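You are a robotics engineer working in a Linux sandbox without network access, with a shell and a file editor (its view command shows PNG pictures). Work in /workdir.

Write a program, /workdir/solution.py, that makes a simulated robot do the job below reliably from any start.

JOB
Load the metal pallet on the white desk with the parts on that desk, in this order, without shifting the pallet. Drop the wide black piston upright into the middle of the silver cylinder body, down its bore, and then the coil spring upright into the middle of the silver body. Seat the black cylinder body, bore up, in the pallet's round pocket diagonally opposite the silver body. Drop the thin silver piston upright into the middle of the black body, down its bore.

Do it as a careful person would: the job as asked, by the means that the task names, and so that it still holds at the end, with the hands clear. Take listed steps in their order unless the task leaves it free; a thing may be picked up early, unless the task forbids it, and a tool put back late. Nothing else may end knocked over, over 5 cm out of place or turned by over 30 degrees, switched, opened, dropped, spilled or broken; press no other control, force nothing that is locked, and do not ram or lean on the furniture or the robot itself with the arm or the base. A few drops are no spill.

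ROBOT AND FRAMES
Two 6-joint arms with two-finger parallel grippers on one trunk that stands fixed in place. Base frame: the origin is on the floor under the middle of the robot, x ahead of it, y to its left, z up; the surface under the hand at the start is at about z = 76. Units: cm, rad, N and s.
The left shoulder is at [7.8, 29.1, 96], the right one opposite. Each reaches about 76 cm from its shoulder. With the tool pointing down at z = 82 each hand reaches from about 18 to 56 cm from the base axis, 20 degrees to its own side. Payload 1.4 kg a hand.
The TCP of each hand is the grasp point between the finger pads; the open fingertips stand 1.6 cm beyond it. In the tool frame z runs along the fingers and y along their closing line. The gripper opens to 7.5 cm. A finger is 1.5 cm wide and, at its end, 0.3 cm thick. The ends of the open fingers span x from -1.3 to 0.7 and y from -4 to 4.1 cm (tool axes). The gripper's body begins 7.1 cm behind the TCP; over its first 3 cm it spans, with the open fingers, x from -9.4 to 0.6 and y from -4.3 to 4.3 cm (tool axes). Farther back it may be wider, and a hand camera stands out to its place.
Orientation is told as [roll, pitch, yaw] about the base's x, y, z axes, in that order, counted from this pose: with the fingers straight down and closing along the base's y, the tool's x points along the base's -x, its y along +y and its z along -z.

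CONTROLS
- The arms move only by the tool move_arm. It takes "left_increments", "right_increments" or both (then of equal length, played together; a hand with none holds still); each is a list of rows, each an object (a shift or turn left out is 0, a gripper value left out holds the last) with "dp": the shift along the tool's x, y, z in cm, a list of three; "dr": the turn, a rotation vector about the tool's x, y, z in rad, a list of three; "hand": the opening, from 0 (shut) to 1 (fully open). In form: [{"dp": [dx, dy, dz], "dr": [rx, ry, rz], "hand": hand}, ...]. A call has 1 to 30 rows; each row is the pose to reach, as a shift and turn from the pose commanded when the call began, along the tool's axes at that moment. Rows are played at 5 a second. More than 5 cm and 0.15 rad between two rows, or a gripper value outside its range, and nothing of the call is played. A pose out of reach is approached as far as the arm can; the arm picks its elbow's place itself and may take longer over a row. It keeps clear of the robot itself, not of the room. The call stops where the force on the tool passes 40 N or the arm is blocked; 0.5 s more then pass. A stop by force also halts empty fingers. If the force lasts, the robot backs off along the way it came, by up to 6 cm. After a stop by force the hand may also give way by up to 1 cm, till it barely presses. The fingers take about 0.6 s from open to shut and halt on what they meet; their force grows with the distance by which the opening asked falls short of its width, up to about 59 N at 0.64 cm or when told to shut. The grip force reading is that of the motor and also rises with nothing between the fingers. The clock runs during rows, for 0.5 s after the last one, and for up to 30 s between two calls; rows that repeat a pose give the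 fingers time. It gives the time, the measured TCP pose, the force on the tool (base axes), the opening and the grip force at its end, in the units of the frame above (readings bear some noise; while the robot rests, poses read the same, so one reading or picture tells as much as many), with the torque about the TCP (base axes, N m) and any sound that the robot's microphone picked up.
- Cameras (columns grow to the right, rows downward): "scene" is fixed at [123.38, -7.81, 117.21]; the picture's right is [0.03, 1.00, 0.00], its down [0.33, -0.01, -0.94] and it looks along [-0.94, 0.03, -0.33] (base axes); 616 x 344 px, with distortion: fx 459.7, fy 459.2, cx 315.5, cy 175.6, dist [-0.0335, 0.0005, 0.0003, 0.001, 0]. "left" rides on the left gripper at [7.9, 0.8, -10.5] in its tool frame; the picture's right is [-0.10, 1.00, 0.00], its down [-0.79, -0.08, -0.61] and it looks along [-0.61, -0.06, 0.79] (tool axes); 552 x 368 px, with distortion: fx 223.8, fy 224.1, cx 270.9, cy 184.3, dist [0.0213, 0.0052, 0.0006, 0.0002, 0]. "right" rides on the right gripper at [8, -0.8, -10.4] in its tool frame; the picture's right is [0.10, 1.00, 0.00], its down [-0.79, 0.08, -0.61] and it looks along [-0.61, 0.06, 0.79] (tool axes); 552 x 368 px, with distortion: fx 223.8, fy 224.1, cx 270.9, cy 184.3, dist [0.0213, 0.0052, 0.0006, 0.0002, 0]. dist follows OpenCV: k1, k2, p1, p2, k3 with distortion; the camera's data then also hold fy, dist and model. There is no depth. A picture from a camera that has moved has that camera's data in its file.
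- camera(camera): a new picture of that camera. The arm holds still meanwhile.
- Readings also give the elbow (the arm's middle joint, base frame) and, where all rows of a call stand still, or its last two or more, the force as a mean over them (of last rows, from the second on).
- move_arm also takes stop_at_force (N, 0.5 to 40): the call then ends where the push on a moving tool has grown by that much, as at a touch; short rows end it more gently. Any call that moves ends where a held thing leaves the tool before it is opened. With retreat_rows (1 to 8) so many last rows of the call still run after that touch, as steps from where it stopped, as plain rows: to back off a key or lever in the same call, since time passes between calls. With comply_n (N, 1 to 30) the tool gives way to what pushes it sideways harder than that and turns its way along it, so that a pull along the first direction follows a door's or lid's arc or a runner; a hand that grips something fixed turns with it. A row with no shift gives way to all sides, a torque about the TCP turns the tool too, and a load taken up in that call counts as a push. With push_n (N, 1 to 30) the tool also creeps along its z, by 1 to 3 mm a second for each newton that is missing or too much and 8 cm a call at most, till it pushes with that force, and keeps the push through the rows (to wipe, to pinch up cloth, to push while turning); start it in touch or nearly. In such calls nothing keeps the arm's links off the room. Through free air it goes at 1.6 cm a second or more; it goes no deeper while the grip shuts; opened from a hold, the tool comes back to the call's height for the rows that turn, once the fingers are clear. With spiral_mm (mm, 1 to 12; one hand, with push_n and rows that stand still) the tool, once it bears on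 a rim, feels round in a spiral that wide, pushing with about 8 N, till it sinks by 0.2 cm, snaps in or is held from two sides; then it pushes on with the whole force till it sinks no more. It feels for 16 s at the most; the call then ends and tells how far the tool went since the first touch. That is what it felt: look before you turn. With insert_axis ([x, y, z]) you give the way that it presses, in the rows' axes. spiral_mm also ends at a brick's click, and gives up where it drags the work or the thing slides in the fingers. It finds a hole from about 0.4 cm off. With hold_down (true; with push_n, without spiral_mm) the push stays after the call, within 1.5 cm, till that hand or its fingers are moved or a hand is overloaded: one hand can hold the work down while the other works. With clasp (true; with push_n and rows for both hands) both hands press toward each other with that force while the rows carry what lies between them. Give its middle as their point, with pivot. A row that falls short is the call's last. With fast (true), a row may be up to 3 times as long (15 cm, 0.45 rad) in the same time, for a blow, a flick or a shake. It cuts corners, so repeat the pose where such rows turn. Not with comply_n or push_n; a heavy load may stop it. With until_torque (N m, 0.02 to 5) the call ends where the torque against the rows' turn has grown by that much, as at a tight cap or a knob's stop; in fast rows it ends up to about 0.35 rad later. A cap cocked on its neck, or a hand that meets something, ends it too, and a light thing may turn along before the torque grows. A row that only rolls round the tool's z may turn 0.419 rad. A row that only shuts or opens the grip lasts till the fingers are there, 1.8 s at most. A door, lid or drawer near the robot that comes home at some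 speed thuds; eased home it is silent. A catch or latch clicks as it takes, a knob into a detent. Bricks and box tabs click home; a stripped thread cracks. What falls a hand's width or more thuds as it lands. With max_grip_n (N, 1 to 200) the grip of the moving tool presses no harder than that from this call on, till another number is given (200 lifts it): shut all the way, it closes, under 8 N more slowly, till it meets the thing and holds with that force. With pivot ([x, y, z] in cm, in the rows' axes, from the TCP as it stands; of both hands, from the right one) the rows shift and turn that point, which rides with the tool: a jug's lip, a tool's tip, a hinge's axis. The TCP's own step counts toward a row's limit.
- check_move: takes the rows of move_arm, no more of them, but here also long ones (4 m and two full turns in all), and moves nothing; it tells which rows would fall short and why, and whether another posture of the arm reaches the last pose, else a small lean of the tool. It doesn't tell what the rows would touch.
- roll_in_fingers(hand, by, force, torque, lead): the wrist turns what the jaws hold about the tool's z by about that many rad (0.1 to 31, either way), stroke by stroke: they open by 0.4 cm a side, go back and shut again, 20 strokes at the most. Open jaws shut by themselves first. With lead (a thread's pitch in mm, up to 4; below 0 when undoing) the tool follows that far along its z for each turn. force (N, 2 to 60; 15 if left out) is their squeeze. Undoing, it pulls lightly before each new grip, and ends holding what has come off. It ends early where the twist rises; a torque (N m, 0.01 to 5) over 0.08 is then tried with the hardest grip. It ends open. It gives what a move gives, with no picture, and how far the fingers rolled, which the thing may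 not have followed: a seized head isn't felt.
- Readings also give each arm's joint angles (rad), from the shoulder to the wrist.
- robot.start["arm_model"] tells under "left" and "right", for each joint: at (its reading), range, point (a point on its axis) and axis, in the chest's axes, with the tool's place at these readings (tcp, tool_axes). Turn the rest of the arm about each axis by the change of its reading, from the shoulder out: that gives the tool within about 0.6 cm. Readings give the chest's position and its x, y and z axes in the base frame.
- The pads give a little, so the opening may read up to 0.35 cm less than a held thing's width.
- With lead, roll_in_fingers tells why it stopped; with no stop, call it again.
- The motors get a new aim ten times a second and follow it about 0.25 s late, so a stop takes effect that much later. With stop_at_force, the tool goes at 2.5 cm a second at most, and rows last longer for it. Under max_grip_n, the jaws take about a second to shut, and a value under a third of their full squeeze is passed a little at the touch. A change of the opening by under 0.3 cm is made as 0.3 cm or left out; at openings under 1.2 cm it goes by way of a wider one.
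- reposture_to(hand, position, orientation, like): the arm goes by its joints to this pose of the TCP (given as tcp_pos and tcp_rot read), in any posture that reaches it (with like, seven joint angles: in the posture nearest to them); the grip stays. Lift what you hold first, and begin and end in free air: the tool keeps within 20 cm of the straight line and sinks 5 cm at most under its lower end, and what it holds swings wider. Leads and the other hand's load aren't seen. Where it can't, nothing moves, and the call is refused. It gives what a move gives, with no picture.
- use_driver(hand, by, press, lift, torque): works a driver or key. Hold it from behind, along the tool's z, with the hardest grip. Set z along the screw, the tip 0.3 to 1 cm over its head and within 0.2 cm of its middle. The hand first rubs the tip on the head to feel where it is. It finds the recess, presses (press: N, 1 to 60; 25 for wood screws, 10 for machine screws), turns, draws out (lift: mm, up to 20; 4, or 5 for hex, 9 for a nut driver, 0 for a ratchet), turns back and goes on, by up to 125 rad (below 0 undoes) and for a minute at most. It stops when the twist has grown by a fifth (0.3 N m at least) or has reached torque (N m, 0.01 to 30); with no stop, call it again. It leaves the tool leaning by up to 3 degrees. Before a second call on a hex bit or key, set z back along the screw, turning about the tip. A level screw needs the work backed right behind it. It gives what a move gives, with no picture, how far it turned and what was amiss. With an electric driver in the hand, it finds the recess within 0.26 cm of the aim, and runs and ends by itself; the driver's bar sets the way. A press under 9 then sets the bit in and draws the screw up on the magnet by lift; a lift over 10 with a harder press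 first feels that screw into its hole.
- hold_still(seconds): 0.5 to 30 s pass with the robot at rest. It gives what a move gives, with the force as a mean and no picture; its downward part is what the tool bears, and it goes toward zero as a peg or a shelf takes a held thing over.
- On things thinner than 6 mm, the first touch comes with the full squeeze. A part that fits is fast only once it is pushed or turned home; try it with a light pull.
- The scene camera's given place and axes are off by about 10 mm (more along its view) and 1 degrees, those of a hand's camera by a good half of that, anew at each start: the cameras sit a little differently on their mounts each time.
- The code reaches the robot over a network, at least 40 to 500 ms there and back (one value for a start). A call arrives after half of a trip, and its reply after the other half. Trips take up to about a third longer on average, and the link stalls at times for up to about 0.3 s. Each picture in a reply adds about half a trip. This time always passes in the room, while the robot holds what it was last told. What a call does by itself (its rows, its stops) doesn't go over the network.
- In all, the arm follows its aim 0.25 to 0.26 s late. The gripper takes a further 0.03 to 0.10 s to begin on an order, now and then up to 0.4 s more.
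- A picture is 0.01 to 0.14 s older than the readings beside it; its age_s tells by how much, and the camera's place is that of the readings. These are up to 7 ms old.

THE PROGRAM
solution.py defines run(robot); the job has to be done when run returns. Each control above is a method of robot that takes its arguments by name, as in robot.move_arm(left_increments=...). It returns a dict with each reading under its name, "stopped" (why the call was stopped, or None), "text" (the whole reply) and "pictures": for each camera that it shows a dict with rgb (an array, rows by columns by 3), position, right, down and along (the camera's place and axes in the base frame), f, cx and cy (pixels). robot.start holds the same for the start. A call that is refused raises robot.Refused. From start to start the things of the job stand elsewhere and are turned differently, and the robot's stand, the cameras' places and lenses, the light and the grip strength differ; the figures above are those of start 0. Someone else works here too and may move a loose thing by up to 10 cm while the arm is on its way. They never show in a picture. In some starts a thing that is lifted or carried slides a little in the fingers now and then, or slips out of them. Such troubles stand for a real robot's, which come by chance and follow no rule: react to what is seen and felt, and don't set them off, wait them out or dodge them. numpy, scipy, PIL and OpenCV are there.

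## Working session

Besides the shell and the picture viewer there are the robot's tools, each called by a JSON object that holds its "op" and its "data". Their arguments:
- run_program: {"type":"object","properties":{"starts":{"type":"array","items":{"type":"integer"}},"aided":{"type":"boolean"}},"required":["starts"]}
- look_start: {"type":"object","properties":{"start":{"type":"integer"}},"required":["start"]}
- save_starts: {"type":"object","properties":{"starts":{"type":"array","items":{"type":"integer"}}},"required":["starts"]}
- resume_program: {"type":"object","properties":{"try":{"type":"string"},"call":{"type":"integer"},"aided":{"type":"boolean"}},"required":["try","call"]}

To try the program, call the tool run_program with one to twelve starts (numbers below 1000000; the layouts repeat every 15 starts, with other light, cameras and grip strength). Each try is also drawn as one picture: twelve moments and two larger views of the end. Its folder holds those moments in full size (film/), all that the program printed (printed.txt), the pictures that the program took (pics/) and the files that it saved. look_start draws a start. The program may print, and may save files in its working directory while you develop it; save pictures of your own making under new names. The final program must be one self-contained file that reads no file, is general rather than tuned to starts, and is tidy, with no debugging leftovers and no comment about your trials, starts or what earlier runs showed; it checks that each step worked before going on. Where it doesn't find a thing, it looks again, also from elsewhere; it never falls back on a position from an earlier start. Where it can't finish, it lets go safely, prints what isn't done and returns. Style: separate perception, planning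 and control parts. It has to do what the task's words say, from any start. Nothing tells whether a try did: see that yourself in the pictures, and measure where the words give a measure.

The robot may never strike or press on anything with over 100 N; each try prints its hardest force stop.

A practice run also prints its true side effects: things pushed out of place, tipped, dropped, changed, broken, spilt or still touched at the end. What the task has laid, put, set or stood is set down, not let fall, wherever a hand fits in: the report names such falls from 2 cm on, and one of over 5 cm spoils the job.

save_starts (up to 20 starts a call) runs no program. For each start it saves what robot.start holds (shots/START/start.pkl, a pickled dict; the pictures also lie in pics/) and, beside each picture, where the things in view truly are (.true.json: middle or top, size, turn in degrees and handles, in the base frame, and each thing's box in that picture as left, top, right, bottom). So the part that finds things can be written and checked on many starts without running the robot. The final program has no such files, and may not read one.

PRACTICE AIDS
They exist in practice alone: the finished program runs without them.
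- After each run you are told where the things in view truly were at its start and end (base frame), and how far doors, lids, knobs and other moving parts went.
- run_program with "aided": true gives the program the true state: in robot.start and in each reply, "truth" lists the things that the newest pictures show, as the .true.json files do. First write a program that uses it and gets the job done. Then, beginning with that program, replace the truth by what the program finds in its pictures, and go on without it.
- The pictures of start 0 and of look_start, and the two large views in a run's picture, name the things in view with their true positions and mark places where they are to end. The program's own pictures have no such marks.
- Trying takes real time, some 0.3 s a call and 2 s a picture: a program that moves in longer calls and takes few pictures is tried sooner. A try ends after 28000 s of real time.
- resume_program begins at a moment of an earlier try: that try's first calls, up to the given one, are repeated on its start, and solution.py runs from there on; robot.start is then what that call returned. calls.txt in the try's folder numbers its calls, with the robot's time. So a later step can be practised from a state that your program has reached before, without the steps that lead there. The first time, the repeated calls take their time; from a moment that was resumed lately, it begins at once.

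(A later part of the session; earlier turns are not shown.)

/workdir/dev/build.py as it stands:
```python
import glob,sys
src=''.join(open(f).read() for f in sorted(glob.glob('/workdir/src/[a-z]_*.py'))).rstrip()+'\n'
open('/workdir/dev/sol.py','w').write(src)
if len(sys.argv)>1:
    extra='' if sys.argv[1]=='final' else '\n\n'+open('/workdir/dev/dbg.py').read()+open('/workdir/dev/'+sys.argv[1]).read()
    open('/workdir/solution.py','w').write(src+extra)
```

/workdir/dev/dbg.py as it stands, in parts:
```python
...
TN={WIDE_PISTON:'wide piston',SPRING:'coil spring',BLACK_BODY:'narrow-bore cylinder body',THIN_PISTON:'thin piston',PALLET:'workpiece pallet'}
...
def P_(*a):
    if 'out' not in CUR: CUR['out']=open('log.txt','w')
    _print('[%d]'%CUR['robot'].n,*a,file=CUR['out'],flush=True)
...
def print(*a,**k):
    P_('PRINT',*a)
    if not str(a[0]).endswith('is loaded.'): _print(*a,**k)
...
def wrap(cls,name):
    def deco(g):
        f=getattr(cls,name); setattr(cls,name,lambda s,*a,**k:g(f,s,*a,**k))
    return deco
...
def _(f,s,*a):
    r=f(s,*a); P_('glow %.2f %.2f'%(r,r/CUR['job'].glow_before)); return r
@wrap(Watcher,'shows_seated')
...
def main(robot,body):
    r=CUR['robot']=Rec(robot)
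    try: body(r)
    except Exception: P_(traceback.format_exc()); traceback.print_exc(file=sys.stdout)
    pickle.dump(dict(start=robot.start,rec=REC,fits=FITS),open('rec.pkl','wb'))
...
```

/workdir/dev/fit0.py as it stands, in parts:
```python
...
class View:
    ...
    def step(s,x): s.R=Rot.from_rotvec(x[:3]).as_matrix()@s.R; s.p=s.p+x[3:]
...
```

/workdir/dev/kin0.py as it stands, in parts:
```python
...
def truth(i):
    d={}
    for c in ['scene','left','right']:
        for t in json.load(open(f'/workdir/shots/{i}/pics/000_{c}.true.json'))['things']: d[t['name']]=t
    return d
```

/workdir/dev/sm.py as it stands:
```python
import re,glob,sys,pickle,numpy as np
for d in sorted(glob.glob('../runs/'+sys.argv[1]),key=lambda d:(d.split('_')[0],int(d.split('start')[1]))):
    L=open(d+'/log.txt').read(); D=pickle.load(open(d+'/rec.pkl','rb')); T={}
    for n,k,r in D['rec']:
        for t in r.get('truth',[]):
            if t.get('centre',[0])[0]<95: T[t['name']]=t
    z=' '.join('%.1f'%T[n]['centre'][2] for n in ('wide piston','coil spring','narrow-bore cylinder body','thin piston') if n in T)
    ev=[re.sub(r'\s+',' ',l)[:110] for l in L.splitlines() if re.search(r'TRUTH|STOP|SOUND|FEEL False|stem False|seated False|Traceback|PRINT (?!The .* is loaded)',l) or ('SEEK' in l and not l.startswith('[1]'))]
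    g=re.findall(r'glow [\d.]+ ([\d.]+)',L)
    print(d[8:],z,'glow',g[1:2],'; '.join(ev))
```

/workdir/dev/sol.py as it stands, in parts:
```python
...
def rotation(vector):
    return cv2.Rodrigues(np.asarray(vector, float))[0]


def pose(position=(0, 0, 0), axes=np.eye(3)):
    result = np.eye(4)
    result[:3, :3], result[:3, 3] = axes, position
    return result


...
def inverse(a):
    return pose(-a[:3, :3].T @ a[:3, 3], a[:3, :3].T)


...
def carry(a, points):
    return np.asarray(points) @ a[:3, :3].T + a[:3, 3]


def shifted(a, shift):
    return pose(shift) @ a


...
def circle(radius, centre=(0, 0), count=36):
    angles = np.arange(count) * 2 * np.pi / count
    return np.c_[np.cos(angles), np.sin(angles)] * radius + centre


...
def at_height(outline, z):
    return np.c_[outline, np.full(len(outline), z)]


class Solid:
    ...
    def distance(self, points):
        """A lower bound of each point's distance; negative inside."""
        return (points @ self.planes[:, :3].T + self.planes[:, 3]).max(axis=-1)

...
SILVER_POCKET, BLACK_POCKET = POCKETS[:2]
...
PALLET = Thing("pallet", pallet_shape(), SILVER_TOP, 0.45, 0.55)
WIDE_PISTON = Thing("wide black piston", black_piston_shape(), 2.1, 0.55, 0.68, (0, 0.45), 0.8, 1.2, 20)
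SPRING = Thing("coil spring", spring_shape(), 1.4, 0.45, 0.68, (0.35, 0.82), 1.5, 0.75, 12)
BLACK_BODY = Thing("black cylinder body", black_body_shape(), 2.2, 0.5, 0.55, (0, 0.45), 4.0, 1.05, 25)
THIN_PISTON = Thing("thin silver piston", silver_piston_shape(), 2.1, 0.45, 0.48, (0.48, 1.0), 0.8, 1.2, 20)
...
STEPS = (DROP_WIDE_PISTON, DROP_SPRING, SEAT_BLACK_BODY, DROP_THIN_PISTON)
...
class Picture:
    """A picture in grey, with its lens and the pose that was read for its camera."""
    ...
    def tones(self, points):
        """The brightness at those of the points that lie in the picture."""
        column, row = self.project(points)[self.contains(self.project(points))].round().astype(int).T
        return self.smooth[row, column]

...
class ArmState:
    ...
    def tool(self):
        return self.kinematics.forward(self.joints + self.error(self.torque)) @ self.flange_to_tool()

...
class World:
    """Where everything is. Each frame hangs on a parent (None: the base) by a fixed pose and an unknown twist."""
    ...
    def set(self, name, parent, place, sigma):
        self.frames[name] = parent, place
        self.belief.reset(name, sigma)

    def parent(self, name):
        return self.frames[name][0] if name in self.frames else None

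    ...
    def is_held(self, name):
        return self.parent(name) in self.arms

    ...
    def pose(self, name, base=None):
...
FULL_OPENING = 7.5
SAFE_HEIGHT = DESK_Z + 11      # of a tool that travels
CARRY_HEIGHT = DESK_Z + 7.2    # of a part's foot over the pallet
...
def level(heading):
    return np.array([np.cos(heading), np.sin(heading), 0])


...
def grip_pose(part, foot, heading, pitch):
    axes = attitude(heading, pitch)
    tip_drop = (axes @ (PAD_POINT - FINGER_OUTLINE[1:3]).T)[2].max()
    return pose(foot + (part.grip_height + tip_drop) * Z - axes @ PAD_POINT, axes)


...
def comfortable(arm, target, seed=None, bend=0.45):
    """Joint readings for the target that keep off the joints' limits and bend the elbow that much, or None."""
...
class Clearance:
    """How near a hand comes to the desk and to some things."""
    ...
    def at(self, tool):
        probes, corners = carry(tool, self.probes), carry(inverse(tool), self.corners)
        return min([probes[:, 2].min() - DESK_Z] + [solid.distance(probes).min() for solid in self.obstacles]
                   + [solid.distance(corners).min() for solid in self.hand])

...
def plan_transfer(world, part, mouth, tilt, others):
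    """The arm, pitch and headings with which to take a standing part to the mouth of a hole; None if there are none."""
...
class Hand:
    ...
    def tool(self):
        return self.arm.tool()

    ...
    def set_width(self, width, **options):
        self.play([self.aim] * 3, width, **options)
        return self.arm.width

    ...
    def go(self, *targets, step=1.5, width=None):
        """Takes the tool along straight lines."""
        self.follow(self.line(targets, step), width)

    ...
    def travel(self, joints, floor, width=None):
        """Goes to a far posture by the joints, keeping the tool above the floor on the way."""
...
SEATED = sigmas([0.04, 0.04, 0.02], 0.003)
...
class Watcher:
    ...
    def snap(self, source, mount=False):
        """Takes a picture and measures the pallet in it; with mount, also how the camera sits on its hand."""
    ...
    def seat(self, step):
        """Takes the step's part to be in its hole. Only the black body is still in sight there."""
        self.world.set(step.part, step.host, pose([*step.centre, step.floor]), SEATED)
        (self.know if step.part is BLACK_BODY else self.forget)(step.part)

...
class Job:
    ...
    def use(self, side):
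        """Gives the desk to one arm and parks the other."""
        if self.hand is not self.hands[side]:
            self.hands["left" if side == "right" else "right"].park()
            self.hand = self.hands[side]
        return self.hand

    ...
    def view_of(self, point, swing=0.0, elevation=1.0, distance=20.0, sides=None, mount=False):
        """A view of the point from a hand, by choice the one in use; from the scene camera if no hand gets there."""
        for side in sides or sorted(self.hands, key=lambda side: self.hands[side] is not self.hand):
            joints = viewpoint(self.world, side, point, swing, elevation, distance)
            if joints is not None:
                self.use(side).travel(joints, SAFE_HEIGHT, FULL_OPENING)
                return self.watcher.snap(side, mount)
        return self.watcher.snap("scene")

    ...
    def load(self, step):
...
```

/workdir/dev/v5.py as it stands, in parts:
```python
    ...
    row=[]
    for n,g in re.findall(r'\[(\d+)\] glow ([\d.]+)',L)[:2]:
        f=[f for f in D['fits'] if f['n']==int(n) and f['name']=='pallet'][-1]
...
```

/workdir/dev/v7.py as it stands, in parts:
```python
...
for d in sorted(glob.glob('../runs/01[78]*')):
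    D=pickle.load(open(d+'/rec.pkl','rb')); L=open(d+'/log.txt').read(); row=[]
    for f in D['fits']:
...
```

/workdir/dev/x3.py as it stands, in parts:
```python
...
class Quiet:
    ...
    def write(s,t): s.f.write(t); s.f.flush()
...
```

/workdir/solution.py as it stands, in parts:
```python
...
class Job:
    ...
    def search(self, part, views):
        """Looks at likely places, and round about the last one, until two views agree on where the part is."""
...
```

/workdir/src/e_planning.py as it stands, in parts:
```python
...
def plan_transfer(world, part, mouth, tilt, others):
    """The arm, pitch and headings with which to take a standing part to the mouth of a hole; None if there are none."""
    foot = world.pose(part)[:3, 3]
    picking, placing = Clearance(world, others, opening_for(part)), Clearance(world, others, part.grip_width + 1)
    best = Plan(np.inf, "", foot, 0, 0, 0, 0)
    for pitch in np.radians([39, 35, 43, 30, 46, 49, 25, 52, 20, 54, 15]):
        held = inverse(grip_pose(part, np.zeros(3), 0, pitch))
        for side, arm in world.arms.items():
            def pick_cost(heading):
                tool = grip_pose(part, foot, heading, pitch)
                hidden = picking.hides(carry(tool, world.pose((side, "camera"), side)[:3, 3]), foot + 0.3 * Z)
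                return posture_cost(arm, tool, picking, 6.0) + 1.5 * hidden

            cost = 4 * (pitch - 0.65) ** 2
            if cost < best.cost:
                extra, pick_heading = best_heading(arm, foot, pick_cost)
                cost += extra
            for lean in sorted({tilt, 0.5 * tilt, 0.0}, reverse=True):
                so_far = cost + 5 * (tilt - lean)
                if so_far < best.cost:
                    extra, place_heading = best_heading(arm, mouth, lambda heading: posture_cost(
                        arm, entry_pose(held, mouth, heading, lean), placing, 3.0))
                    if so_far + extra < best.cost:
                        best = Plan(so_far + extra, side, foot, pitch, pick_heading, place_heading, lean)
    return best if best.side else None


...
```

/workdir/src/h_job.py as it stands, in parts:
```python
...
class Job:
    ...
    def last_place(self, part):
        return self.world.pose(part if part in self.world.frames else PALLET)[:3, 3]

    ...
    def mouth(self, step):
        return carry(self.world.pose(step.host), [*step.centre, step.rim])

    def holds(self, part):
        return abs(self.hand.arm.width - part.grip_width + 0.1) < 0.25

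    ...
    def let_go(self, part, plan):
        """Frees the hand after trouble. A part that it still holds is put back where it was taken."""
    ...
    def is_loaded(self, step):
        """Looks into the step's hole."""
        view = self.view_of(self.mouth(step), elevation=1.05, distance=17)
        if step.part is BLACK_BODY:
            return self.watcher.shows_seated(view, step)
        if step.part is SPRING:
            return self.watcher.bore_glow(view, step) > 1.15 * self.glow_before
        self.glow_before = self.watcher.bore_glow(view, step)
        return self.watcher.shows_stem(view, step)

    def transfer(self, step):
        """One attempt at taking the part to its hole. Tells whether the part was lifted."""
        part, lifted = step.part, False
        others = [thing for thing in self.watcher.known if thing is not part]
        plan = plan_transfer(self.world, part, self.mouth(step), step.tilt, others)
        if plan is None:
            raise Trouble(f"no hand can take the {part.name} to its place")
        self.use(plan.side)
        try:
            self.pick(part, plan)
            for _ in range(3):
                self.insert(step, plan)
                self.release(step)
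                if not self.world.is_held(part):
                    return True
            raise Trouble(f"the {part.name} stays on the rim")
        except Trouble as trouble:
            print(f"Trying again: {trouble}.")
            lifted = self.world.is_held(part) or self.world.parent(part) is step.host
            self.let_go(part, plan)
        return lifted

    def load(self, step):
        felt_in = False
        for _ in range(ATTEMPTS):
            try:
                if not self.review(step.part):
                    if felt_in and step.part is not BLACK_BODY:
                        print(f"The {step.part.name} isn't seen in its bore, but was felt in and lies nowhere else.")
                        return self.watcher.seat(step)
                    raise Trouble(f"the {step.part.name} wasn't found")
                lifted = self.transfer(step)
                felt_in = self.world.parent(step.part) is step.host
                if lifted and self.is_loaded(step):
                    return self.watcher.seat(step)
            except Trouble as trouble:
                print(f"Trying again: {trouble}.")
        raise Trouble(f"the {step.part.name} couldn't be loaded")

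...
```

```bash
cd /workdir/dev; python sm.py '019*' | cut -c1-1500; awk '/===== coil/{p=1} /===== black/{p=0} p' ../runs/019_start5/log.txt | cut -c1-150
```

```text
019_start0 80.8 80.9 80.6 80.8 glow ['0.39'] [34] PRINT Trying again: the wide black piston isn't between the fingers.; [39] stem False; [81] PRINT Trying again: the coil spring isn't between the fingers.; [169] PRINT Trying again: the thin silver piston isn't between the fingers.; [174] stem False
019_start5 80.8 76.7 80.6 80.8 glow ['0.17'] [33] PRINT Trying again: the wide black piston isn't between the fingers.; [39] stem False; [97] PRINT Trying again: the coil spring isn't between the fingers.; [117] PRINT Trying again: the black cylinder body isn't between the fingers.; [122] seated False; [146] seated False; [157] PRINT Trying again: the black cylinder body isn't between the fingers.; [170] TRUTH narrow-bore cylinder body [55.5, -2.2, 81.2] -> [55.3, -2.0, 81.2] tilt 6; [202] PRINT Trying again: the thin silver piston isn't between the fingers.; [207] stem False
019_start13 80.8 80.9 80.6 80.8 glow ['0.09'] [25] TRUTH wide piston [39.3, -6.5, 77.0] -> [33.2, -12.6, 77.0] tilt 0; [26] PRINT Trying again: the wide black piston isn't where it was.; [48] PRINT Trying again: the wide black piston isn't between the fingers.; [53] stem False; [115] PRINT Trying again: the coil spring isn't between the fingers.; [166] PRINT Trying again: the black cylinder body isn't between the fingers.; [171] seated False; [213] PRINT Trying again: the thin silver piston isn't between the fingers.; [218] stem False
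019_start26 80.8 80.9 80.6 80.8 glow ['0.49'] [33] PRINT Trying again: the wide black piston isn't between the fingers.; [38] stem False; [72] FEEL False; [82] FEEL False; [85] SEEK pallet right [63.9 1.77]; [114] PRINT Trying again: the coil spring isn't between the fingers.; [161] PRINT Trying again: the black cylinder body isn't between the fingers.; [166] seated False; [191] seated False; [224] TRUTH thin piston [48.5, 6.6, 77.0] -> [41.5, -0.3, 77.0] tilt 0; [225] PRINT Trying again: the thin silver piston isn't where it was.; [248] PRINT Trying again: the thin silver piston isn't between the fingers.; [253] stem False
[79] ===== coil spring
[80]    go n 12 z 87.21
[81] r black cylin q 0.98 sup 10 inn [ 0.1  0.2  0.9  2.3 -1.2] err [ 0.3  0.8 -0.6] tilt 0/0
[81] r coil spring q 0.95 sup 49 inn [-0.2  0.1 -0.1  0.4 -0.3] err [ 0.2  0.  -1. ] tilt 0/0
[81] r thin silver q 0.83 sup 18 inn [-0.4  0.3 -0.3  0.3  0.6] err [-0.2 -0.1  0.4] tilt 0/0
[82] s black cylin q 0.82 sup 121 inn [-0.1  0.1 -0.1  0.4  0.3] err [ 0.2  0.8 -0.6] tilt 0/0
[82] s coil spring q 0.92 sup 48 inn [ 0.  -0.  -0.  -0.6  0.1] err [ 0.3  0.  -1. ] tilt 0/0
[82] s thin silver q 0.78 sup 65 inn [-0.   0.  -0.   0.6  0.1] err [-0.2 -0.2  0.4] tilt 0/0
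[82] PLAN {'cost': 0.0, 'side': 'right', 'pitch': 0.68, 'pick_heading': 0.65, 'place_heading': 0.3, 'tilt': 0.03} 0.4s
[83]    go n 11 z 84.63
[84] r coil spring q 0.90 sup 49 inn [0.3 0.5 0.4 1.4 1.7] err [ 0.3  0.1 -0.8] tilt 0/0
[85]    go n 4 z 80.57
[86] r coil spring q 0.84 sup 48 inn [0.2 0.3 0.4 1.4 1.7] err [ 0.3  0.1 -0.6] tilt 0/0
[87]    go n 3 z 81.05
[88]    go n 7 z 78.29 pad [-2.2 -0.1 15.3]
[89] r coil spring q 0.76 sup 46 inn [-0.2  0.3  0.5  1.9  1.6] err [ 0.2  0.1 -0.4] tilt 0/0
[90]    go n 2 z 78.31 pad [-1.6 -0.4 15.4]
[91]    go n 2 z 78.66 pad [ 4.1 -0.5 19. ]
[92]    go n 2 z 78.49 pad [ 0.9  0.1 17.2]
[93]    go n 3 z 78.44 pad [-1.7 -0.5 16.7]
[93] width 0 -> 1.44 8.2
[94] r coil spring q 0.86 sup 32 inn [ 0.6  0.2  0.5 -4.7 14.9] held [0.78 0.02 2.37] ax [-0.63 -0.   -0.77] err [0.7 0.2 0.1] tilt 0/1
[95]    go n 4 z 80.15 foot [-62.6 166.6 -40.2] w 1.44 err [ 0.8  0.2 -0.4] tilt 1/0
[95] HACK drop
[96]    go n 3 z 80.15 foot [-63.  166.7 -40.2] w 2.42 err [ 2.4  3.  17.6] tilt 0/0
[96] width 2.44 -> 2.42 0.1
[97]    go n 3 z 80.22 foot [-62.5 166.6 -39.5] w 0.10 err [ 2.9  3.4 18.3] tilt 0/0
[97] width 0 -> 0.1 0.0
[97] PRINT Trying again: the coil spring isn't between the fingers.
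[97] FOUND coil spring [37.57 -6.13 76.  ]  err [ 2.9  3.3 -0.5] tilt 0/0
[98]    go n 3 z 80.23
[98] width 3.5 -> 3.5 0.0
[99]    go n 7 z 84.42
[100]    go n 3 z 87.07
[101]    go n 18 z 88.33
[102] glow 0.14 1.19
[102] PRINT The coil spring is loaded.
```

```bash
cd /workdir/dev; cat > v6.py <<'E'
import sys,re,pickle,glob,cv2,numpy as np
from sol import *
np.set_printoptions(precision=2,suppress=True,linewidth=200)
for d in sorted(glob.glob('../runs/01[789]*')):
    D=pickle.load(open(d+'/rec.pkl','rb')); L=open(d+'/log.txt').read().split('===== black')[0]; row=[]
    for n,g in re.findall(r'\[(\d+)\] glow ([\d.]+)',L):
        f=[f for f in D['fits'] if f['n']==int(n) and f['name']=='pallet'][-1]
        P=Picture(f['data']); T=lambda r,z:P.tones(carry(f['post'],at_height(circle(r,SILVER_POCKET),5.9-z)))
        row.append(T(.65,.2).mean()/T(1.15,0).mean())
    print(d[8:].replace('start',''),np.array(row),end='; ')
E
python v6.py; echo; awk '/===== black/{p=1} /===== thin/{p=0} p' ../runs/019_start5/log.txt | grep -v "go n\|thin silver q" | cut -c1-150 | sed -n 12,60p
```

```text
017_12 [0.29 0.52]; 017_16 [0.19 0.33]; 017_17 [0.28 0.42]; 017_19 [0.33 0.53]; 017_20 [0.12 0.28]; 017_21 [0.29 0.38]; 017_22 [0.13 0.36]; 017_23 [0.1  0.27]; 017_24 [0.18 0.33]; 017_3 [0.3  0.43]; 018_15 [0.19 0.38]; 018_25 [0.19 0.45]; 018_26 [0.28 0.38]; 018_27 [0.26 0.41]; 018_28 [0.1  0.35]; 018_29 [0.22 0.51]; 018_30 [0.18 0.3 ]; 018_31 [0.27 0.54]; 018_32 [0.26 0.37]; 018_33 [0.33 0.57]; 018_34 [0.28 0.48]; 018_35 [0.12 0.3 ]; 019_0 [0.6  0.24 0.22 0.48]; 019_13 [0.62 0.06 0.05 0.37]; 019_26 [0.5  0.24 0.25 0.48]; 019_5 [0.69 0.12 0.14]; 
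[117] width 0 -> 0.05 0.1
[117] PRINT Trying again: the black cylinder body isn't between the fingers.
[117] FOUND black cylinder body [56.94 11.95 76.  ]  err [ 7.7 18.5 -0.5] tilt 0/0
[118] width 6.0 -> 6.0 0.0
[122] FOUND black cylinder body [56.29 -2.89 79.39]  err [   3.3 -130.    34. ] tilt 0/0
[122] l black cylin q 0.11 sup 92 inn [ 0.1 -0.1 -0.1  0.1 -0.2] err [   3.3 -130.    34. ] tilt 0/0
[122] FOUND black cylinder body [56.94 11.95 76.  ]  err [ 7.9 18.4 -0.5] tilt 0/0
[122] seated False
[124] l black cylin q 0.77 sup 120 inn [ -7.4 -17.7  -0.8  -1.1   1.4] err [ 0.9  0.5 -0.6] tilt 0/0
[125] s black cylin q 0.82 sup 121 inn [-0.3  0.1  0.1  0.2 -0.1] err [ 0.6  0.8 -0.4] tilt 0/0
[125] PLAN {'cost': 0.04, 'side': 'left', 'pitch': 0.75, 'pick_heading': -0.37, 'place_heading': -0.58, 'tilt': 0.05} 0.6s
[127] l black cylin q 0.73 sup 120 inn [ 0.2 -0.  -0.2 -0.8  1.3] err [ 0.6  0.8 -0.4] tilt 0/0
[129] l black cylin q 0.74 sup 117 inn [ 0.2 -0.4 -0.3 -0.1  3.9] err [ 0.7  0.8 -0.5] tilt 0/0
[131] l black cylin q 0.71 sup 110 inn [ 0.3 -0.2  0.2  1.9  0.2] err [ 0.7  0.8 -0.4] tilt 0/0
[132] width 0 -> 3.91 26.8
[133] l black cylin q 0.69 sup 92 inn [ 0.2 -1.1  0.2  4.3  3.2] held [1.14 0.01 2.39] ax [-0.69 -0.01 -0.72] err [ 0.8  0.7 -0.2] tilt 0/0
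[135] l black cylin q 0.69 sup 91 inn [ 0.1 -0.1 -0.  -0.9  1.9] held [1.13 0.   2.4 ] ax [-0.69 -0.01 -0.72] err [ 1.4 -0.  -1. ] tilt 0/0
[137] l black cylin q 0.69 sup 92 inn [ 0.  -0.  -0.   0.2 -0.4] held [1.13 0.   2.4 ] ax [-0.69 -0.01 -0.72] err [ 1.5 -0.4 -1.1] tilt 2/3
[139] l black cylin q 0.65 sup 92 inn [ 0.1 -0.  -0.  -0.5 -0.8] held [1.13 0.   2.41] ax [-0.69 -0.01 -0.72] err [ 0.9 -0.8 -0.6] tilt 2/2
[139] HACK rim
[142] width 4.8 -> 4.8 0.0
[142] FOUND black cylinder body [56.27 -2.84 79.39]  err [ 1.3 -1.  -6. ] tilt 17/0
[146] FOUND black cylinder body [56.27 -2.84 79.39]  err [ 1.3 -1.  -6. ] tilt 17/0
[146] l black cylin q 0.74 sup 100 inn [   1.1   -0.4    2.5   26.8 -306.5] err [ 3.6 -2.2 -4.2] tilt 17/18
[146] seated False
[148] l black cylin q 0.74 sup 102 inn [ 1.2  0.3  0.2  1.4 -6.8] err [ 3.  -1.9 -3.8] tilt 17/18
[149] s black cylin q 0.81 sup 96 inn [ 4.9  1.2  2.1  0.3 -6.8] err [-0.6  0.2 -0.4] tilt 17/18
[149] PLAN {'cost': 0.0, 'side': 'right', 'pitch': 0.68, 'pick_heading': 0.5, 'place_heading': 0.49, 'tilt': 0.05} 0.1s
[152] r black cylin q 0.70 sup 107 inn [-0.3 -0.2 -0.2 -4.6  9. ] err [-0.5  0.2 -0.5] tilt 17/18
[154] r black cylin q 0.72 sup 102 inn [-0.2 -0.2 -0.  -5.   3.8] err [-0.5  0.2 -0.5] tilt 17/18
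[156] r black cylin q 0.57 sup 97 inn [-0.1 -0.1  0.   0.7  4.1] err [-0.4  0.2 -0.4] tilt 17/18
[157] width 0 -> 4.37 21.5
[157] PRINT Trying again: the black cylinder body isn't between the fingers.
[158] width 6.0 -> 5.98 0.2
[161] r black cylin q 0.62 sup 110 inn [ 2.3 -0.9  0.1 -2.4 -4.7] err [-0.2  0.3 -0.8] tilt 21/18
[162] s black cylin q 0.76 sup 97 inn [ 0.2  0.4  0.1 -1.1 -2.6] err [-0.4  0.2 -0.7] tilt 21/18
[162] PLAN {'cost': 0.0, 'side': 'right', 'pitch': 0.68, 'pick_heading': 0.51, 'place_heading': 0.49, 'tilt': 0.05} 0.0s
[164] r black cylin q 0.51 sup 110 inn [ 0.1 -0.2  0.  -3.7 -5.8] err [-0.4  0.2 -0.7] tilt 21/18
[166] r black cylin q 0.49 sup 104 inn [ 0.1 -0.1  0.1 -4.2 -5.8] err [-0.3  0.2 -0.7] tilt 21/18
[168] r black cylin q 0.49 sup 97 inn [ 0.1 -0.1  0.  -4.8 -6.1] err [-0.3  0.2 -0.7] tilt 21/18
[170] TRUTH narrow-bore cylinder body [55.5, -2.2, 81.2] -> [55.3, -2.0, 81.2] tilt 6
[170] width 0 -> 3.98 26.3
[171] r black cylin q 0.38 sup 85 inn [  0.8   1.4  -0.4 -78.8  69.2] held [1.05 0.11 2.52] ax [-0.67 -0.3  -0.67] err [ 1.7 -1.8 -0.7] tilt 6/18
[173] r black cylin q 0.28 sup 98 inn [  0.4   3.   -0.6 -48.2  52.6] held [1.05 0.11 2.52] ax [-0.67 -0.3  -0.67] err [ 1.4 -1.9  0.5] tilt 4/18
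[175] r black cylin q 0.75 sup 94 inn [ -0.5  -1.3  -1.3  -0.6 233.9] held [1.04 0.14 2.7 ] ax [-0.66 -0.08 -0.75] err [ 0.5 -0.  -0.9] tilt 4/4
[177] r black cylin q 0.68 sup 95 inn [-0.  -0.1  0.  -3.4  2.2] held [1.03 0.14 2.7 ] ax [-0.66 -0.08 -0.75] err [ 0.1  0.9 -0.3] tilt 4/5
[182] FEEL True
[183] width 4.8 -> 4.82 0.1
[183] FOUND black cylinder body [56.27 -2.86 79.39]  err [-0.7  1.  -1. ] tilt 0/0
```

```bash
cd /workdir; python - <<'E'
def sub(f,a,b):
    f='src/'+f; s=open(f).read(); assert s.count(a)==1,(f,a,s.count(a)); open(f,'w').write(s.replace(a,b))
sub('h_job.py','> 1.15 * self.glow_before','> self.glow_before + 0.05')
sub('h_job.py','''Tells whether the part was lifted."""
        part, lifted = step.part, False
''','''Tells whether the part left the fingers there."""
        part = step.part
''')
sub('h_job.py','''            lifted = self.world.is_held(part) or self.world.parent(part) is step.host
            self.let_go(part, plan)
        return lifted
''','''            left_there = not self.holds(part) and np.linalg.norm((self.last_place(part) - self.mouth(step))[:2]) < 2
            self.let_go(part, plan)
            return left_there
''')
sub('h_job.py','''                lifted = self.transfer(step)
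''','''                left_there = self.transfer(step)
''')
sub('h_job.py','if lifted and self.is_loaded','if left_there and self.is_loaded')
E
cd dev; sed -i "s|'glow %.2f %.2f'%(r,r/CUR\['job'\].glow_before)|'glow %.2f %.2f'%(r,max(0,r-CUR['job'].glow_before))|" dbg.py; cat > x5.py <<'E'
# test: a drop from carrying height at each first carry
DONE=set()
@wrap(Job,'carry_to')
def _(f,s,part,place,heading,tilt=0.0):
    if part not in DONE:
        DONE.add(part); h=s.hand; P_('HACK drop')
        t=shifted(h.tool(),(CARRY_HEIGHT-s.world.pose(part)[2,3])*Z); h.go(t)
        h.set_width(h.arm.width+0.5); h.set_width(0); s.robot.hold_still(seconds=1); s.watcher.snap('scene')
        P_('TRUTH landed',CUR['robot'].truth[TN[part]])
    f(s,part,place,heading,tilt)
@wrap(Job,'load')
def _(f,s,step):
    try: f(s,step)
    except Trouble as t: P_('PRINT gave up',t); s.watcher.seat(step)
ATTEMPTS=2
def run(robot): main(robot,lambda r:Job(r).run())
E
python build.py x5.py
```

```text
(no output)
```

{"op": "run_program", "data": {"starts": [0,5,11], "aided": true}}

```text
start 0: the program ran to its end; ended at 429 s after 232 calls; force stops 0; side effects: none; picture: runs/020_start0/film.png
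truly, at the start (base frame, cm): wide piston middle [41.9, -1.3, 77.0], turned -115.0 degrees; wide-bore cylinder body middle [56.0, -4.8, 80.7], turned 135.0 degrees; coil spring middle [47.4, 8.3, 76.7], turned 86.0 degrees; narrow-bore cylinder body middle [64.3, 21.2, 77.1], turned 5.0 degrees; pallet 04 front right pocket top [59.5, 8.0, 79.4], turned 135.0 degrees; thin piston middle [60.9, 15.6, 77.0], turned -168.0 degrees; enter key middle [40.6, -46.3, 78.5], slid to -0.0 (shut 0.0, open 0.2); laptop middle [44.7, -38.7, 77.2], turned -139.0 degrees; laptop lid middle [56.5, -52.3, 91.0], turned to 112.0 degrees (shut 0.0, open 130.0); workpiece pallet middle [57.8, 1.6, 78.0], turned 135.0 degrees; network plug middle [58.6, -23.8, 77.4], turned -139.0 degrees
truly, at the end (base frame, cm): wide piston middle [55.9, -4.8, 80.8], turned -123.0 degrees; wide-bore cylinder body middle [56.0, -4.8, 80.7], turned 140.0 degrees; coil spring middle [55.9, -5.0, 80.9], turned 69.0 degrees; narrow-bore cylinder body middle [59.4, 8.0, 80.6], turned -18.0 degrees; pallet 04 front right pocket top [59.5, 8.0, 79.4], turned 135.0 degrees; thin piston middle [59.4, 8.0, 80.8], turned -169.0 degrees; laptop middle [44.7, -38.7, 77.2], turned -139.0 degrees; enter key middle [40.6, -46.3, 78.5], slid to -0.0 (shut 0.0, open 0.2); network plug middle [58.6, -23.8, 77.4], turned -139.0 degrees; laptop lid middle [56.5, -52.3, 91.0], turned to 112.0 degrees (shut 0.0, open 130.0); workpiece pallet middle [57.8, 1.6, 78.0], turned 135.0 degrees
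truly, parts that move: enter key slides from 0 (shut) to 2 (open) mm: -0 at the start, -0 to -0 on the way, -0 at the end; laptop lid turns from 0 (shut) to 130 (open) degrees: 112 at the start, 112 to 112 on the way, 112 at the end
Trying again: the wide black piston isn't between the fingers.
Trying again: the coil spring isn't between the fingers.
Trying again: the black cylinder body isn't between the fingers.
Trying again: the thin silver piston isn't between the fingers.

start 5: the program ran to its end; ended at 342 s after 212 calls; force stops 0; side effects: none; picture: runs/020_start5/film.png
truly, at the start (base frame, cm): wide piston middle [48.9, 3.4, 77.0], turned -74.0 degrees; wide-bore cylinder body middle [52.3, -15.3, 80.7], turned 135.0 degrees; coil spring middle [36.9, -6.2, 76.7], turned -111.0 degrees; narrow-bore cylinder body middle [56.1, 12.5, 77.1], turned 17.0 degrees; pallet 04 front right pocket top [55.8, -2.5, 79.4], turned 135.0 degrees; thin piston middle [61.0, 4.0, 77.0], turned -153.0 degrees; workpiece pallet middle [54.0, -8.9, 78.0], turned 135.0 degrees; network plug middle [55.0, -27.3, 77.4], turned -139.0 degrees; laptop middle [41.2, -42.3, 77.2], turned -139.0 degrees; enter key middle [37.1, -49.8, 78.5], slid to -0.0 (shut 0.0, open 0.2)
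truly, at the end (base frame, cm): wide piston middle [41.9, -1.3, 77.0], turned -75.0 degrees; wide-bore cylinder body middle [52.3, -15.4, 80.7], turned 134.0 degrees; narrow-bore cylinder body middle [55.7, -2.5, 80.6], turned 0.0 degrees; pallet 04 front right pocket top [55.7, -2.5, 79.4], turned 135.0 degrees; thin piston middle [55.7, -2.5, 80.8], turned -163.0 degrees; laptop middle [41.2, -42.3, 77.2], turned -139.0 degrees; network plug middle [55.0, -27.3, 77.4], turned -139.0 degrees; enter key middle [37.1, -49.8, 78.5], slid to -0.0 (shut 0.0, open 0.2); workpiece pallet middle [54.0, -8.9, 78.0], turned 135.0 degrees; laptop lid middle [52.9, -55.8, 91.0], turned to 112.0 degrees (shut 0.0, open 130.0)
truly, parts that move: enter key slides from 0 (shut) to 2 (open) mm: -0 at the start, -0 to -0 on the way, -0 at the end; laptop lid turns from 0 (shut) to 130 (open) degrees: 112 at the start, 112 to 112 on the way, 112 at the end
Trying again: the wide black piston isn't between the fingers.
Trying again: the wide black piston isn't where it was.
Trying again: the coil spring isn't between the fingers.
Trying again: the black cylinder body isn't between the fingers.
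Trying again: the thin silver piston isn't between the fingers.

start 11: the program ran to its end; ended at 495 s after 243 calls; force stops 0; side effects: spring tipped; spring was dropped, not set down; picture: runs/020_start11/film.png
truly, at the start (base frame, cm): wide piston middle [44.8, -1.3, 77.0], turned 113.0 degrees; wide-bore cylinder body middle [63.0, -4.6, 80.7], turned 135.0 degrees; coil spring middle [51.0, -8.7, 76.7], turned 156.0 degrees; narrow-bore cylinder body middle [51.7, 12.7, 77.1], turned 43.0 degrees; pallet 04 front right pocket top [66.5, 8.2, 79.4], turned 135.0 degrees; thin piston middle [48.5, 6.6, 77.0], turned -47.0 degrees; laptop middle [44.7, -38.7, 77.2], turned -139.0 degrees; network plug middle [58.6, -23.8, 77.4], turned -139.0 degrees; enter key middle [40.6, -46.3, 78.5], slid to -0.0 (shut 0.0, open 0.2); workpiece pallet middle [64.8, 1.8, 78.0], turned 135.0 degrees
truly, at the end (base frame, cm): wide piston middle [63.0, -4.6, 80.8], turned 100.0 degrees; wide-bore cylinder body middle [63.0, -4.6, 80.7], turned 133.0 degrees; coil spring middle [52.0, -3.0, 76.8], turned 169.0 degrees; narrow-bore cylinder body middle [66.4, 8.3, 80.6], turned 40.0 degrees; pallet 04 front right pocket top [66.5, 8.2, 79.4], turned 135.0 degrees; thin piston middle [66.5, 8.2, 80.8], turned -35.0 degrees; laptop middle [44.7, -38.7, 77.2], turned -139.0 degrees; enter key middle [40.6, -46.3, 78.5], slid to -0.0 (shut 0.0, open 0.2); network plug middle [58.6, -23.8, 77.4], turned -139.0 degrees; laptop lid middle [56.5, -52.3, 91.0], turned to 112.0 degrees (shut 0.0, open 130.0)
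truly, parts that move: enter key slides from 0 (shut) to 2 (open) mm: -0 at the start, -0 to -0 on the way, -0 at the end; laptop lid turns from 0 (shut) to 130 (open) degrees: 112 at the start, 112 to 112 on the way, 112 at the end
Trying again: the wide black piston isn't between the fingers.
Trying again: the coil spring isn't between the fingers.
Trying again: the coil spring wasn't found.
Trying again: the black cylinder body isn't between the fingers.
Trying again: the thin silver piston isn't between the fingers.
```

```bash
cd /workdir; python - <<'E'
def sub(f,a,b):
    f='src/'+f; s=open(f).read(); assert s.count(a)==1,(f,a,s.count(a)); open(f,'w').write(s.replace(a,b))
sub('h_job.py','''                self.use(side).travel(joints, SAFE_HEIGHT, FULL_OPENING)
                return''','''                with suppress(Trouble):    # a picture from short of the viewpoint serves too
                    self.use(side).travel(joints, SAFE_HEIGHT, FULL_OPENING)
                return''')
E
cd dev; python build.py; grep -h TRUTH ../runs/0*/log.txt | grep "77.[01]\] -> .*77.[01]\] tilt 0\|76.7\] -> .*76.7\] tilt 0" | cut -d' ' -f3- | sort -u; ls ../shots | head -20 | tr '\n' ' '; cat > mc.py <<'E'
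import sys,pickle,glob,json,time
from sol import *
TN={WIDE_PISTON:'wide piston',SPRING:'coil spring',BLACK_BODY:'narrow-bore cylinder body',THIN_PISTON:'thin piston'}
RAD={WIDE_PISTON:1,SPRING:.75,BLACK_BODY:2,THIN_PISTON:.8}
def layouts():
    out={}
    for d in sorted(glob.glob('../runs/01[5678]_*')):
        k=int(d.split('start')[1])%15
        if k not in out:
            D=pickle.load(open(d+'/rec.pkl','rb')); T={t['name']:t for t in D['start']['truth'] if t.get('centre',[0])[0]<95}
            out[k]=(D['start'],T)
    return out
def make(start,T,i):
    w=World(start); c=T['workpiece pallet']['centre']
    w.set(PALLET,None,pose([c[0],c[1],76],rotation(Z*np.radians(135))),SEATED); known=[PALLET]
    for j,st in enumerate(STEPS):
        if j<i:
            w.set(st.part,st.host,pose([*st.centre,st.floor]),SEATED)
            if st.part is BLACK_BODY: known.append(st.part)
        else: w.set(st.part,None,pose([*T[TN[st.part]]['centre'][:2],76]),SEATED); known.append(st.part)
    return w,known
if __name__=='__main__':
    rng=np.random.default_rng(int(sys.argv[1])); res=[]
    for k,(start,T) in sorted(layouts().items()):
        for i,st in enumerate(STEPS):
            w,known=make(start,T,i); others=[t for t in known if t is not st.part]; cl=Clearance(w,others,3); p0=w.pose(st.part)[:3,3].copy(); n=0
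            while n<4:
                p=p0+rng.uniform(5,10)*level(rng.uniform(0,6.28))
                if min(s.distance(p+np.outer([.2,1.5],Z)).min() for s in cl.obstacles)<RAD[st.part]+1.0: continue
                n+=1; w.set(st.part,None,pose(p),SEATED); t=time.time()
                plan=plan_transfer(w,st.part,carry(w.pose(st.host),[*st.centre,st.rim]),st.tilt,others)
                res.append((k,i,p,carry(inverse(w.pose(PALLET)),p),plan and plan.cost,time.time()-t))
    pickle.dump(res,open('mc%s.pkl'%sys.argv[1],'wb'))
E
export OMP_NUM_THREADS=1 OPENBLAS_NUM_THREADS=1; (timeout 570 python mc.py 1 & timeout 570 python mc.py 2; wait); ls mc*.pkl
```

```text
coil spring [45.8, -5.7, 76.7] -> [48.4, -1.2, 76.7] tilt 0
coil spring [47.4, 8.3, 76.7] -> [43.1, 4.6, 76.7] tilt 0
coil spring [49.5, -8.9, 76.7] -> [49.3, -16.7, 76.7] tilt 0
coil spring [60.1, -7.6, 76.7] -> [60.2, 1.5, 76.7] tilt 0
narrow-bore cylinder body [60.7, 17.0, 77.1] -> [65.9, 16.0, 77.1] tilt 0
narrow-bore cylinder body [63.8, 21.2, 77.1] -> [68.5, 18.4, 77.1] tilt 0
thin piston [48.5, 6.6, 77.0] -> [41.5, -0.3, 77.0] tilt 0
thin piston [65.8, 21.5, 77.0] -> [68.7, 13.8, 77.0] tilt 0
wide piston [39.3, -6.5, 77.0] -> [33.2, -12.6, 77.0] tilt 0
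wide piston [43.0, 2.1, 77.0] -> [38.5, -1.9, 77.0] tilt 0
wide piston [45.7, 6.9, 77.0] -> [43.2, -1.7, 77.0] tilt 0
wide piston [47.0, -9.5, 77.0] -> [42.5, -14.3, 77.0] tilt 0
wide piston [47.0, -9.5, 77.0] -> [46.3, -1.0, 77.0] tilt 0
wide piston [48.2, -9.5, 77.0] -> [40.5, -13.4, 77.0] tilt 0
wide piston [48.5, 5.4, 77.0] -> [41.9, -1.3, 77.0] tilt 0
0 1 10 11 12 13 14 2 3 4 5 6 7 8 9 ls: cannot access 'mc*.pkl': No such file or directory
```

```bash
cd /workdir/dev; sed -i "s|    pickle.dump(res,open('mc%s.pkl'%sys.argv\[1\],'wb'))|        pickle.dump(res,open('mc%s.pkl'%sys.argv[1],'wb'))|" mc.py; export OMP_NUM_THREADS=1 OPENBLAS_NUM_THREADS=1; (python mc.py 1 & python mc.py 2; wait); ls mc*.pkl
```

```text
Still running in the background as job /tmp/bash_jobs.1000/7e6a6eb8cd7e (pid 4800).
```

```bash
cd /workdir/dev; cat > mc2.py <<'E'
import pickle,numpy as np,cv2,glob
R=sum((pickle.load(open(f,'rb')) for f in glob.glob('mc[12].pkl')),[])
np.set_printoptions(precision=1,suppress=True)
for i in range(4):
    r=[a for a in R if a[1]==i]; bad=[a for a in r if a[4] is None]
    print(i,len(r),'none',len(bad),'cost>2',sum(1 for a in r if a[4] and a[4]>2),'tmax %.0f'%max(a[5] for a in r))
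    for a in bad: print('    ',a[0],a[2][:2],a[3][:2])
E
python mc2.py
```

```text
0 120 none 0 cost>2 0 tmax 7
1 120 none 0 cost>2 0 tmax 6
2 120 none 18 cost>2 0 tmax 8
     1 [73.8  7.2] [ 10.9 -20.2]
     1 [74.6 -0.9] [  4.6 -15.1]
     4 [75.1  8.1] [ -2.8 -12.8]
     4 [82.4 13.7] [ -4.  -21.8]
     12 [79.2 15.1] [ -4.3 -19.7]
     12 [78.2 22.8] [  1.9 -24.4]
     14 [75.8 15.7] [  2.  -21.8]
     1 [75.6  3.2] [  6.8 -18.6]
     1 [75.  -2.1] [  3.5 -14.5]
     1 [74.6 -4. ] [  2.4 -12.8]
     4 [77.6  9.4] [ -3.7 -15.4]
     6 [71.4 -1.9] [  9.3 -12. ]
     12 [78.9 12.8] [ -5.7 -17.8]
     12 [77.1 23.6] [  3.3 -24.2]
     12 [77.9 17.7] [ -1.5 -20.6]
     12 [76.7 20.1] [  1.1 -21.5]
     14 [76.4 17. ] [  2.5 -23.1]
     14 [76.5 20.8] [  5.1 -25.9]
3 120 none 4 cost>2 3 tmax 10
     0 [65.8  8.8] [ -0.6 -10.7]
     3 [73.5 12.9] [  1.6 -11.5]
     0 [65.8  9. ] [ -0.4 -10.9]
     1 [71.9 -1.9] [  5.8 -12.4]
```

```bash
cd /workdir/dev; cat > mc3.py <<'E'
from mc import *
import pickle
D=pickle.load(open('../runs/018_start15/rec.pkl','rb')); start=D['start']; T={t['name']:t for t in start['truth'] if t.get('centre',[0])[0]<95}
w,known=make(start,T,2); arm=w.arms['left']; cl=Clearance(w,[PALLET],6); print(arm.kinematics.low,arm.kinematics.high,arm.kinematics.points[0])
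for deg in (39,46,49,52,54,56,58):
    row=[]
    for bend,lift in ((0.45,6),(0.45,0),(0.32,6),(0.32,0)):
        r=55
        while comfortable(arm,shifted(grip_pose(BLACK_BODY,np.array([7.8+r,29.1,76]),0,np.radians(deg)),lift*Z),bend=bend) is not None: r+=0.25
        row.append(r)
    print(deg,row,'gap %.2f'%cl.at(grip_pose(BLACK_BODY,np.array([70,29.1,76]),0,np.radians(deg))))
E
python mc3.py
```

```text
[-2.58309 -1.53589  0.03491 -1.53589  0.03491 -2.05949] [3.01942 2.05949 3.05433 1.53589 3.10669 2.05949] [ 6.02 30.01 91.9 ]
39 [63.0, 63.75, 63.25, 64.0] gap 1.05
46 [66.0, 66.5, 66.25, 66.75] gap 1.05
49 [67.0, 67.75, 67.25, 68.0] gap 1.05
52 [68.25, 68.75, 68.5, 69.0] gap 1.05
54 [69.0, 69.25, 69.25, 69.5] gap 0.81
56 [69.75, 70.0, 70.0, 70.25] gap 0.30
58 [70.25, 70.5, 70.5, 70.75] gap -0.21
```

{"op": "look_start", "data": {"start": 4}}

```text
t: 0.0
left_tcp_pos: [30.67, 12.88, 98.61]
left_tcp_rot: [-0.007, 0.0, -0.003]
left_contact_force: [-0.3, -0.3, 0.1]
left_ft_torque: [0.02, 0.02, 0.01]
left_gripper_width: 7.5
left_grasp_force: 0.0
left_joint angles: [0.529, 0.246, 0.0, 1.522, 1.368, 1.564, 0.525]
left_elbow: [13.29, 25.69, 121.6]
right_tcp_pos: [31.11, -12.3, 98.7]
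right_tcp_rot: [0.005, -0.01, 0.004]
right_contact_force: [0.3, 0.1, 0.0]
right_ft_torque: [0.0, 0.02, -0.02]
right_gripper_width: 7.5
right_grasp_force: 0.0
right_joint angles: [0.541, 0.265, 0.0, 1.496, 1.368, 1.571, 0.538]
right_elbow: [13.6, -25.41, 121.51]
chest position: [-0.02, -0.01, 95.99]
chest axes: [[1.0, 0.0, 0.0], [0.0, 1.0, 0.0], [0.0, 0.0, 1.0]]
pictures: runs/021_start4/pics/000_scene.png, runs/021_start4/pics/000_right.png, runs/021_start4/pics/000_left.png
```

View /workdir/runs/021_start4/pics/000_scene.png

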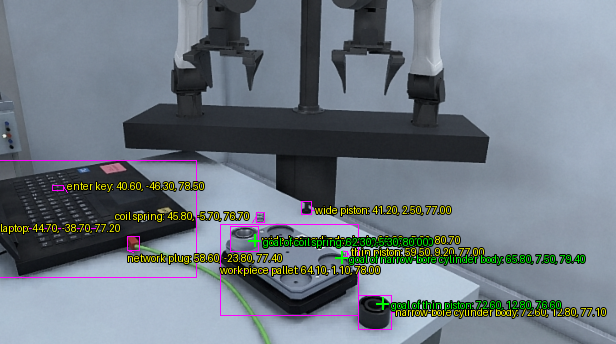

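```bash
cd /workdir; sed -i 's/np.radians(\[39, 35, 43, 30, 46, 49, 25, 52, 20, 54, 15\])/np.radians([39, 35, 43, 30, 46, 49, 25, 52, 20, 54, 15, 56])/' src/e_planning.py; grep -n "np.radians(\[39" src/e_planning.py; cd dev; python build.py final; cd ..; awk 'length>120{print FILENAME": "FNR": "length}' solution.py; wc -l solution.py; python - <<'E'
import ast,re
s=open('/workdir/solution.py').read(); t=ast.parse(s)
names=[n.name for n in ast.walk(t) if isinstance(n,(ast.FunctionDef,ast.ClassDef))]+[x.id for n in ast.walk(t) if isinstance(n,ast.Assign) for tg in n.targets for x in ast.walk(tg) if isinstance(x,ast.Name)]
print([n for n in set(names) if len(re.findall(r'\b'+n+r'\b',s))<2])
print([l for l in s.splitlines() if re.search(r'truth|open\(|pickle|start \d|trial',l)])
E
md5sum solution.py
```

```text
125:    for pitch in np.radians([39, 35, 43, 30, 46, 49, 25, 52, 20, 54, 15, 56]):
1546 solution.py
[]
[]
d9c891fd75cdc1b0c4e9697ca33393db  solution.py
```

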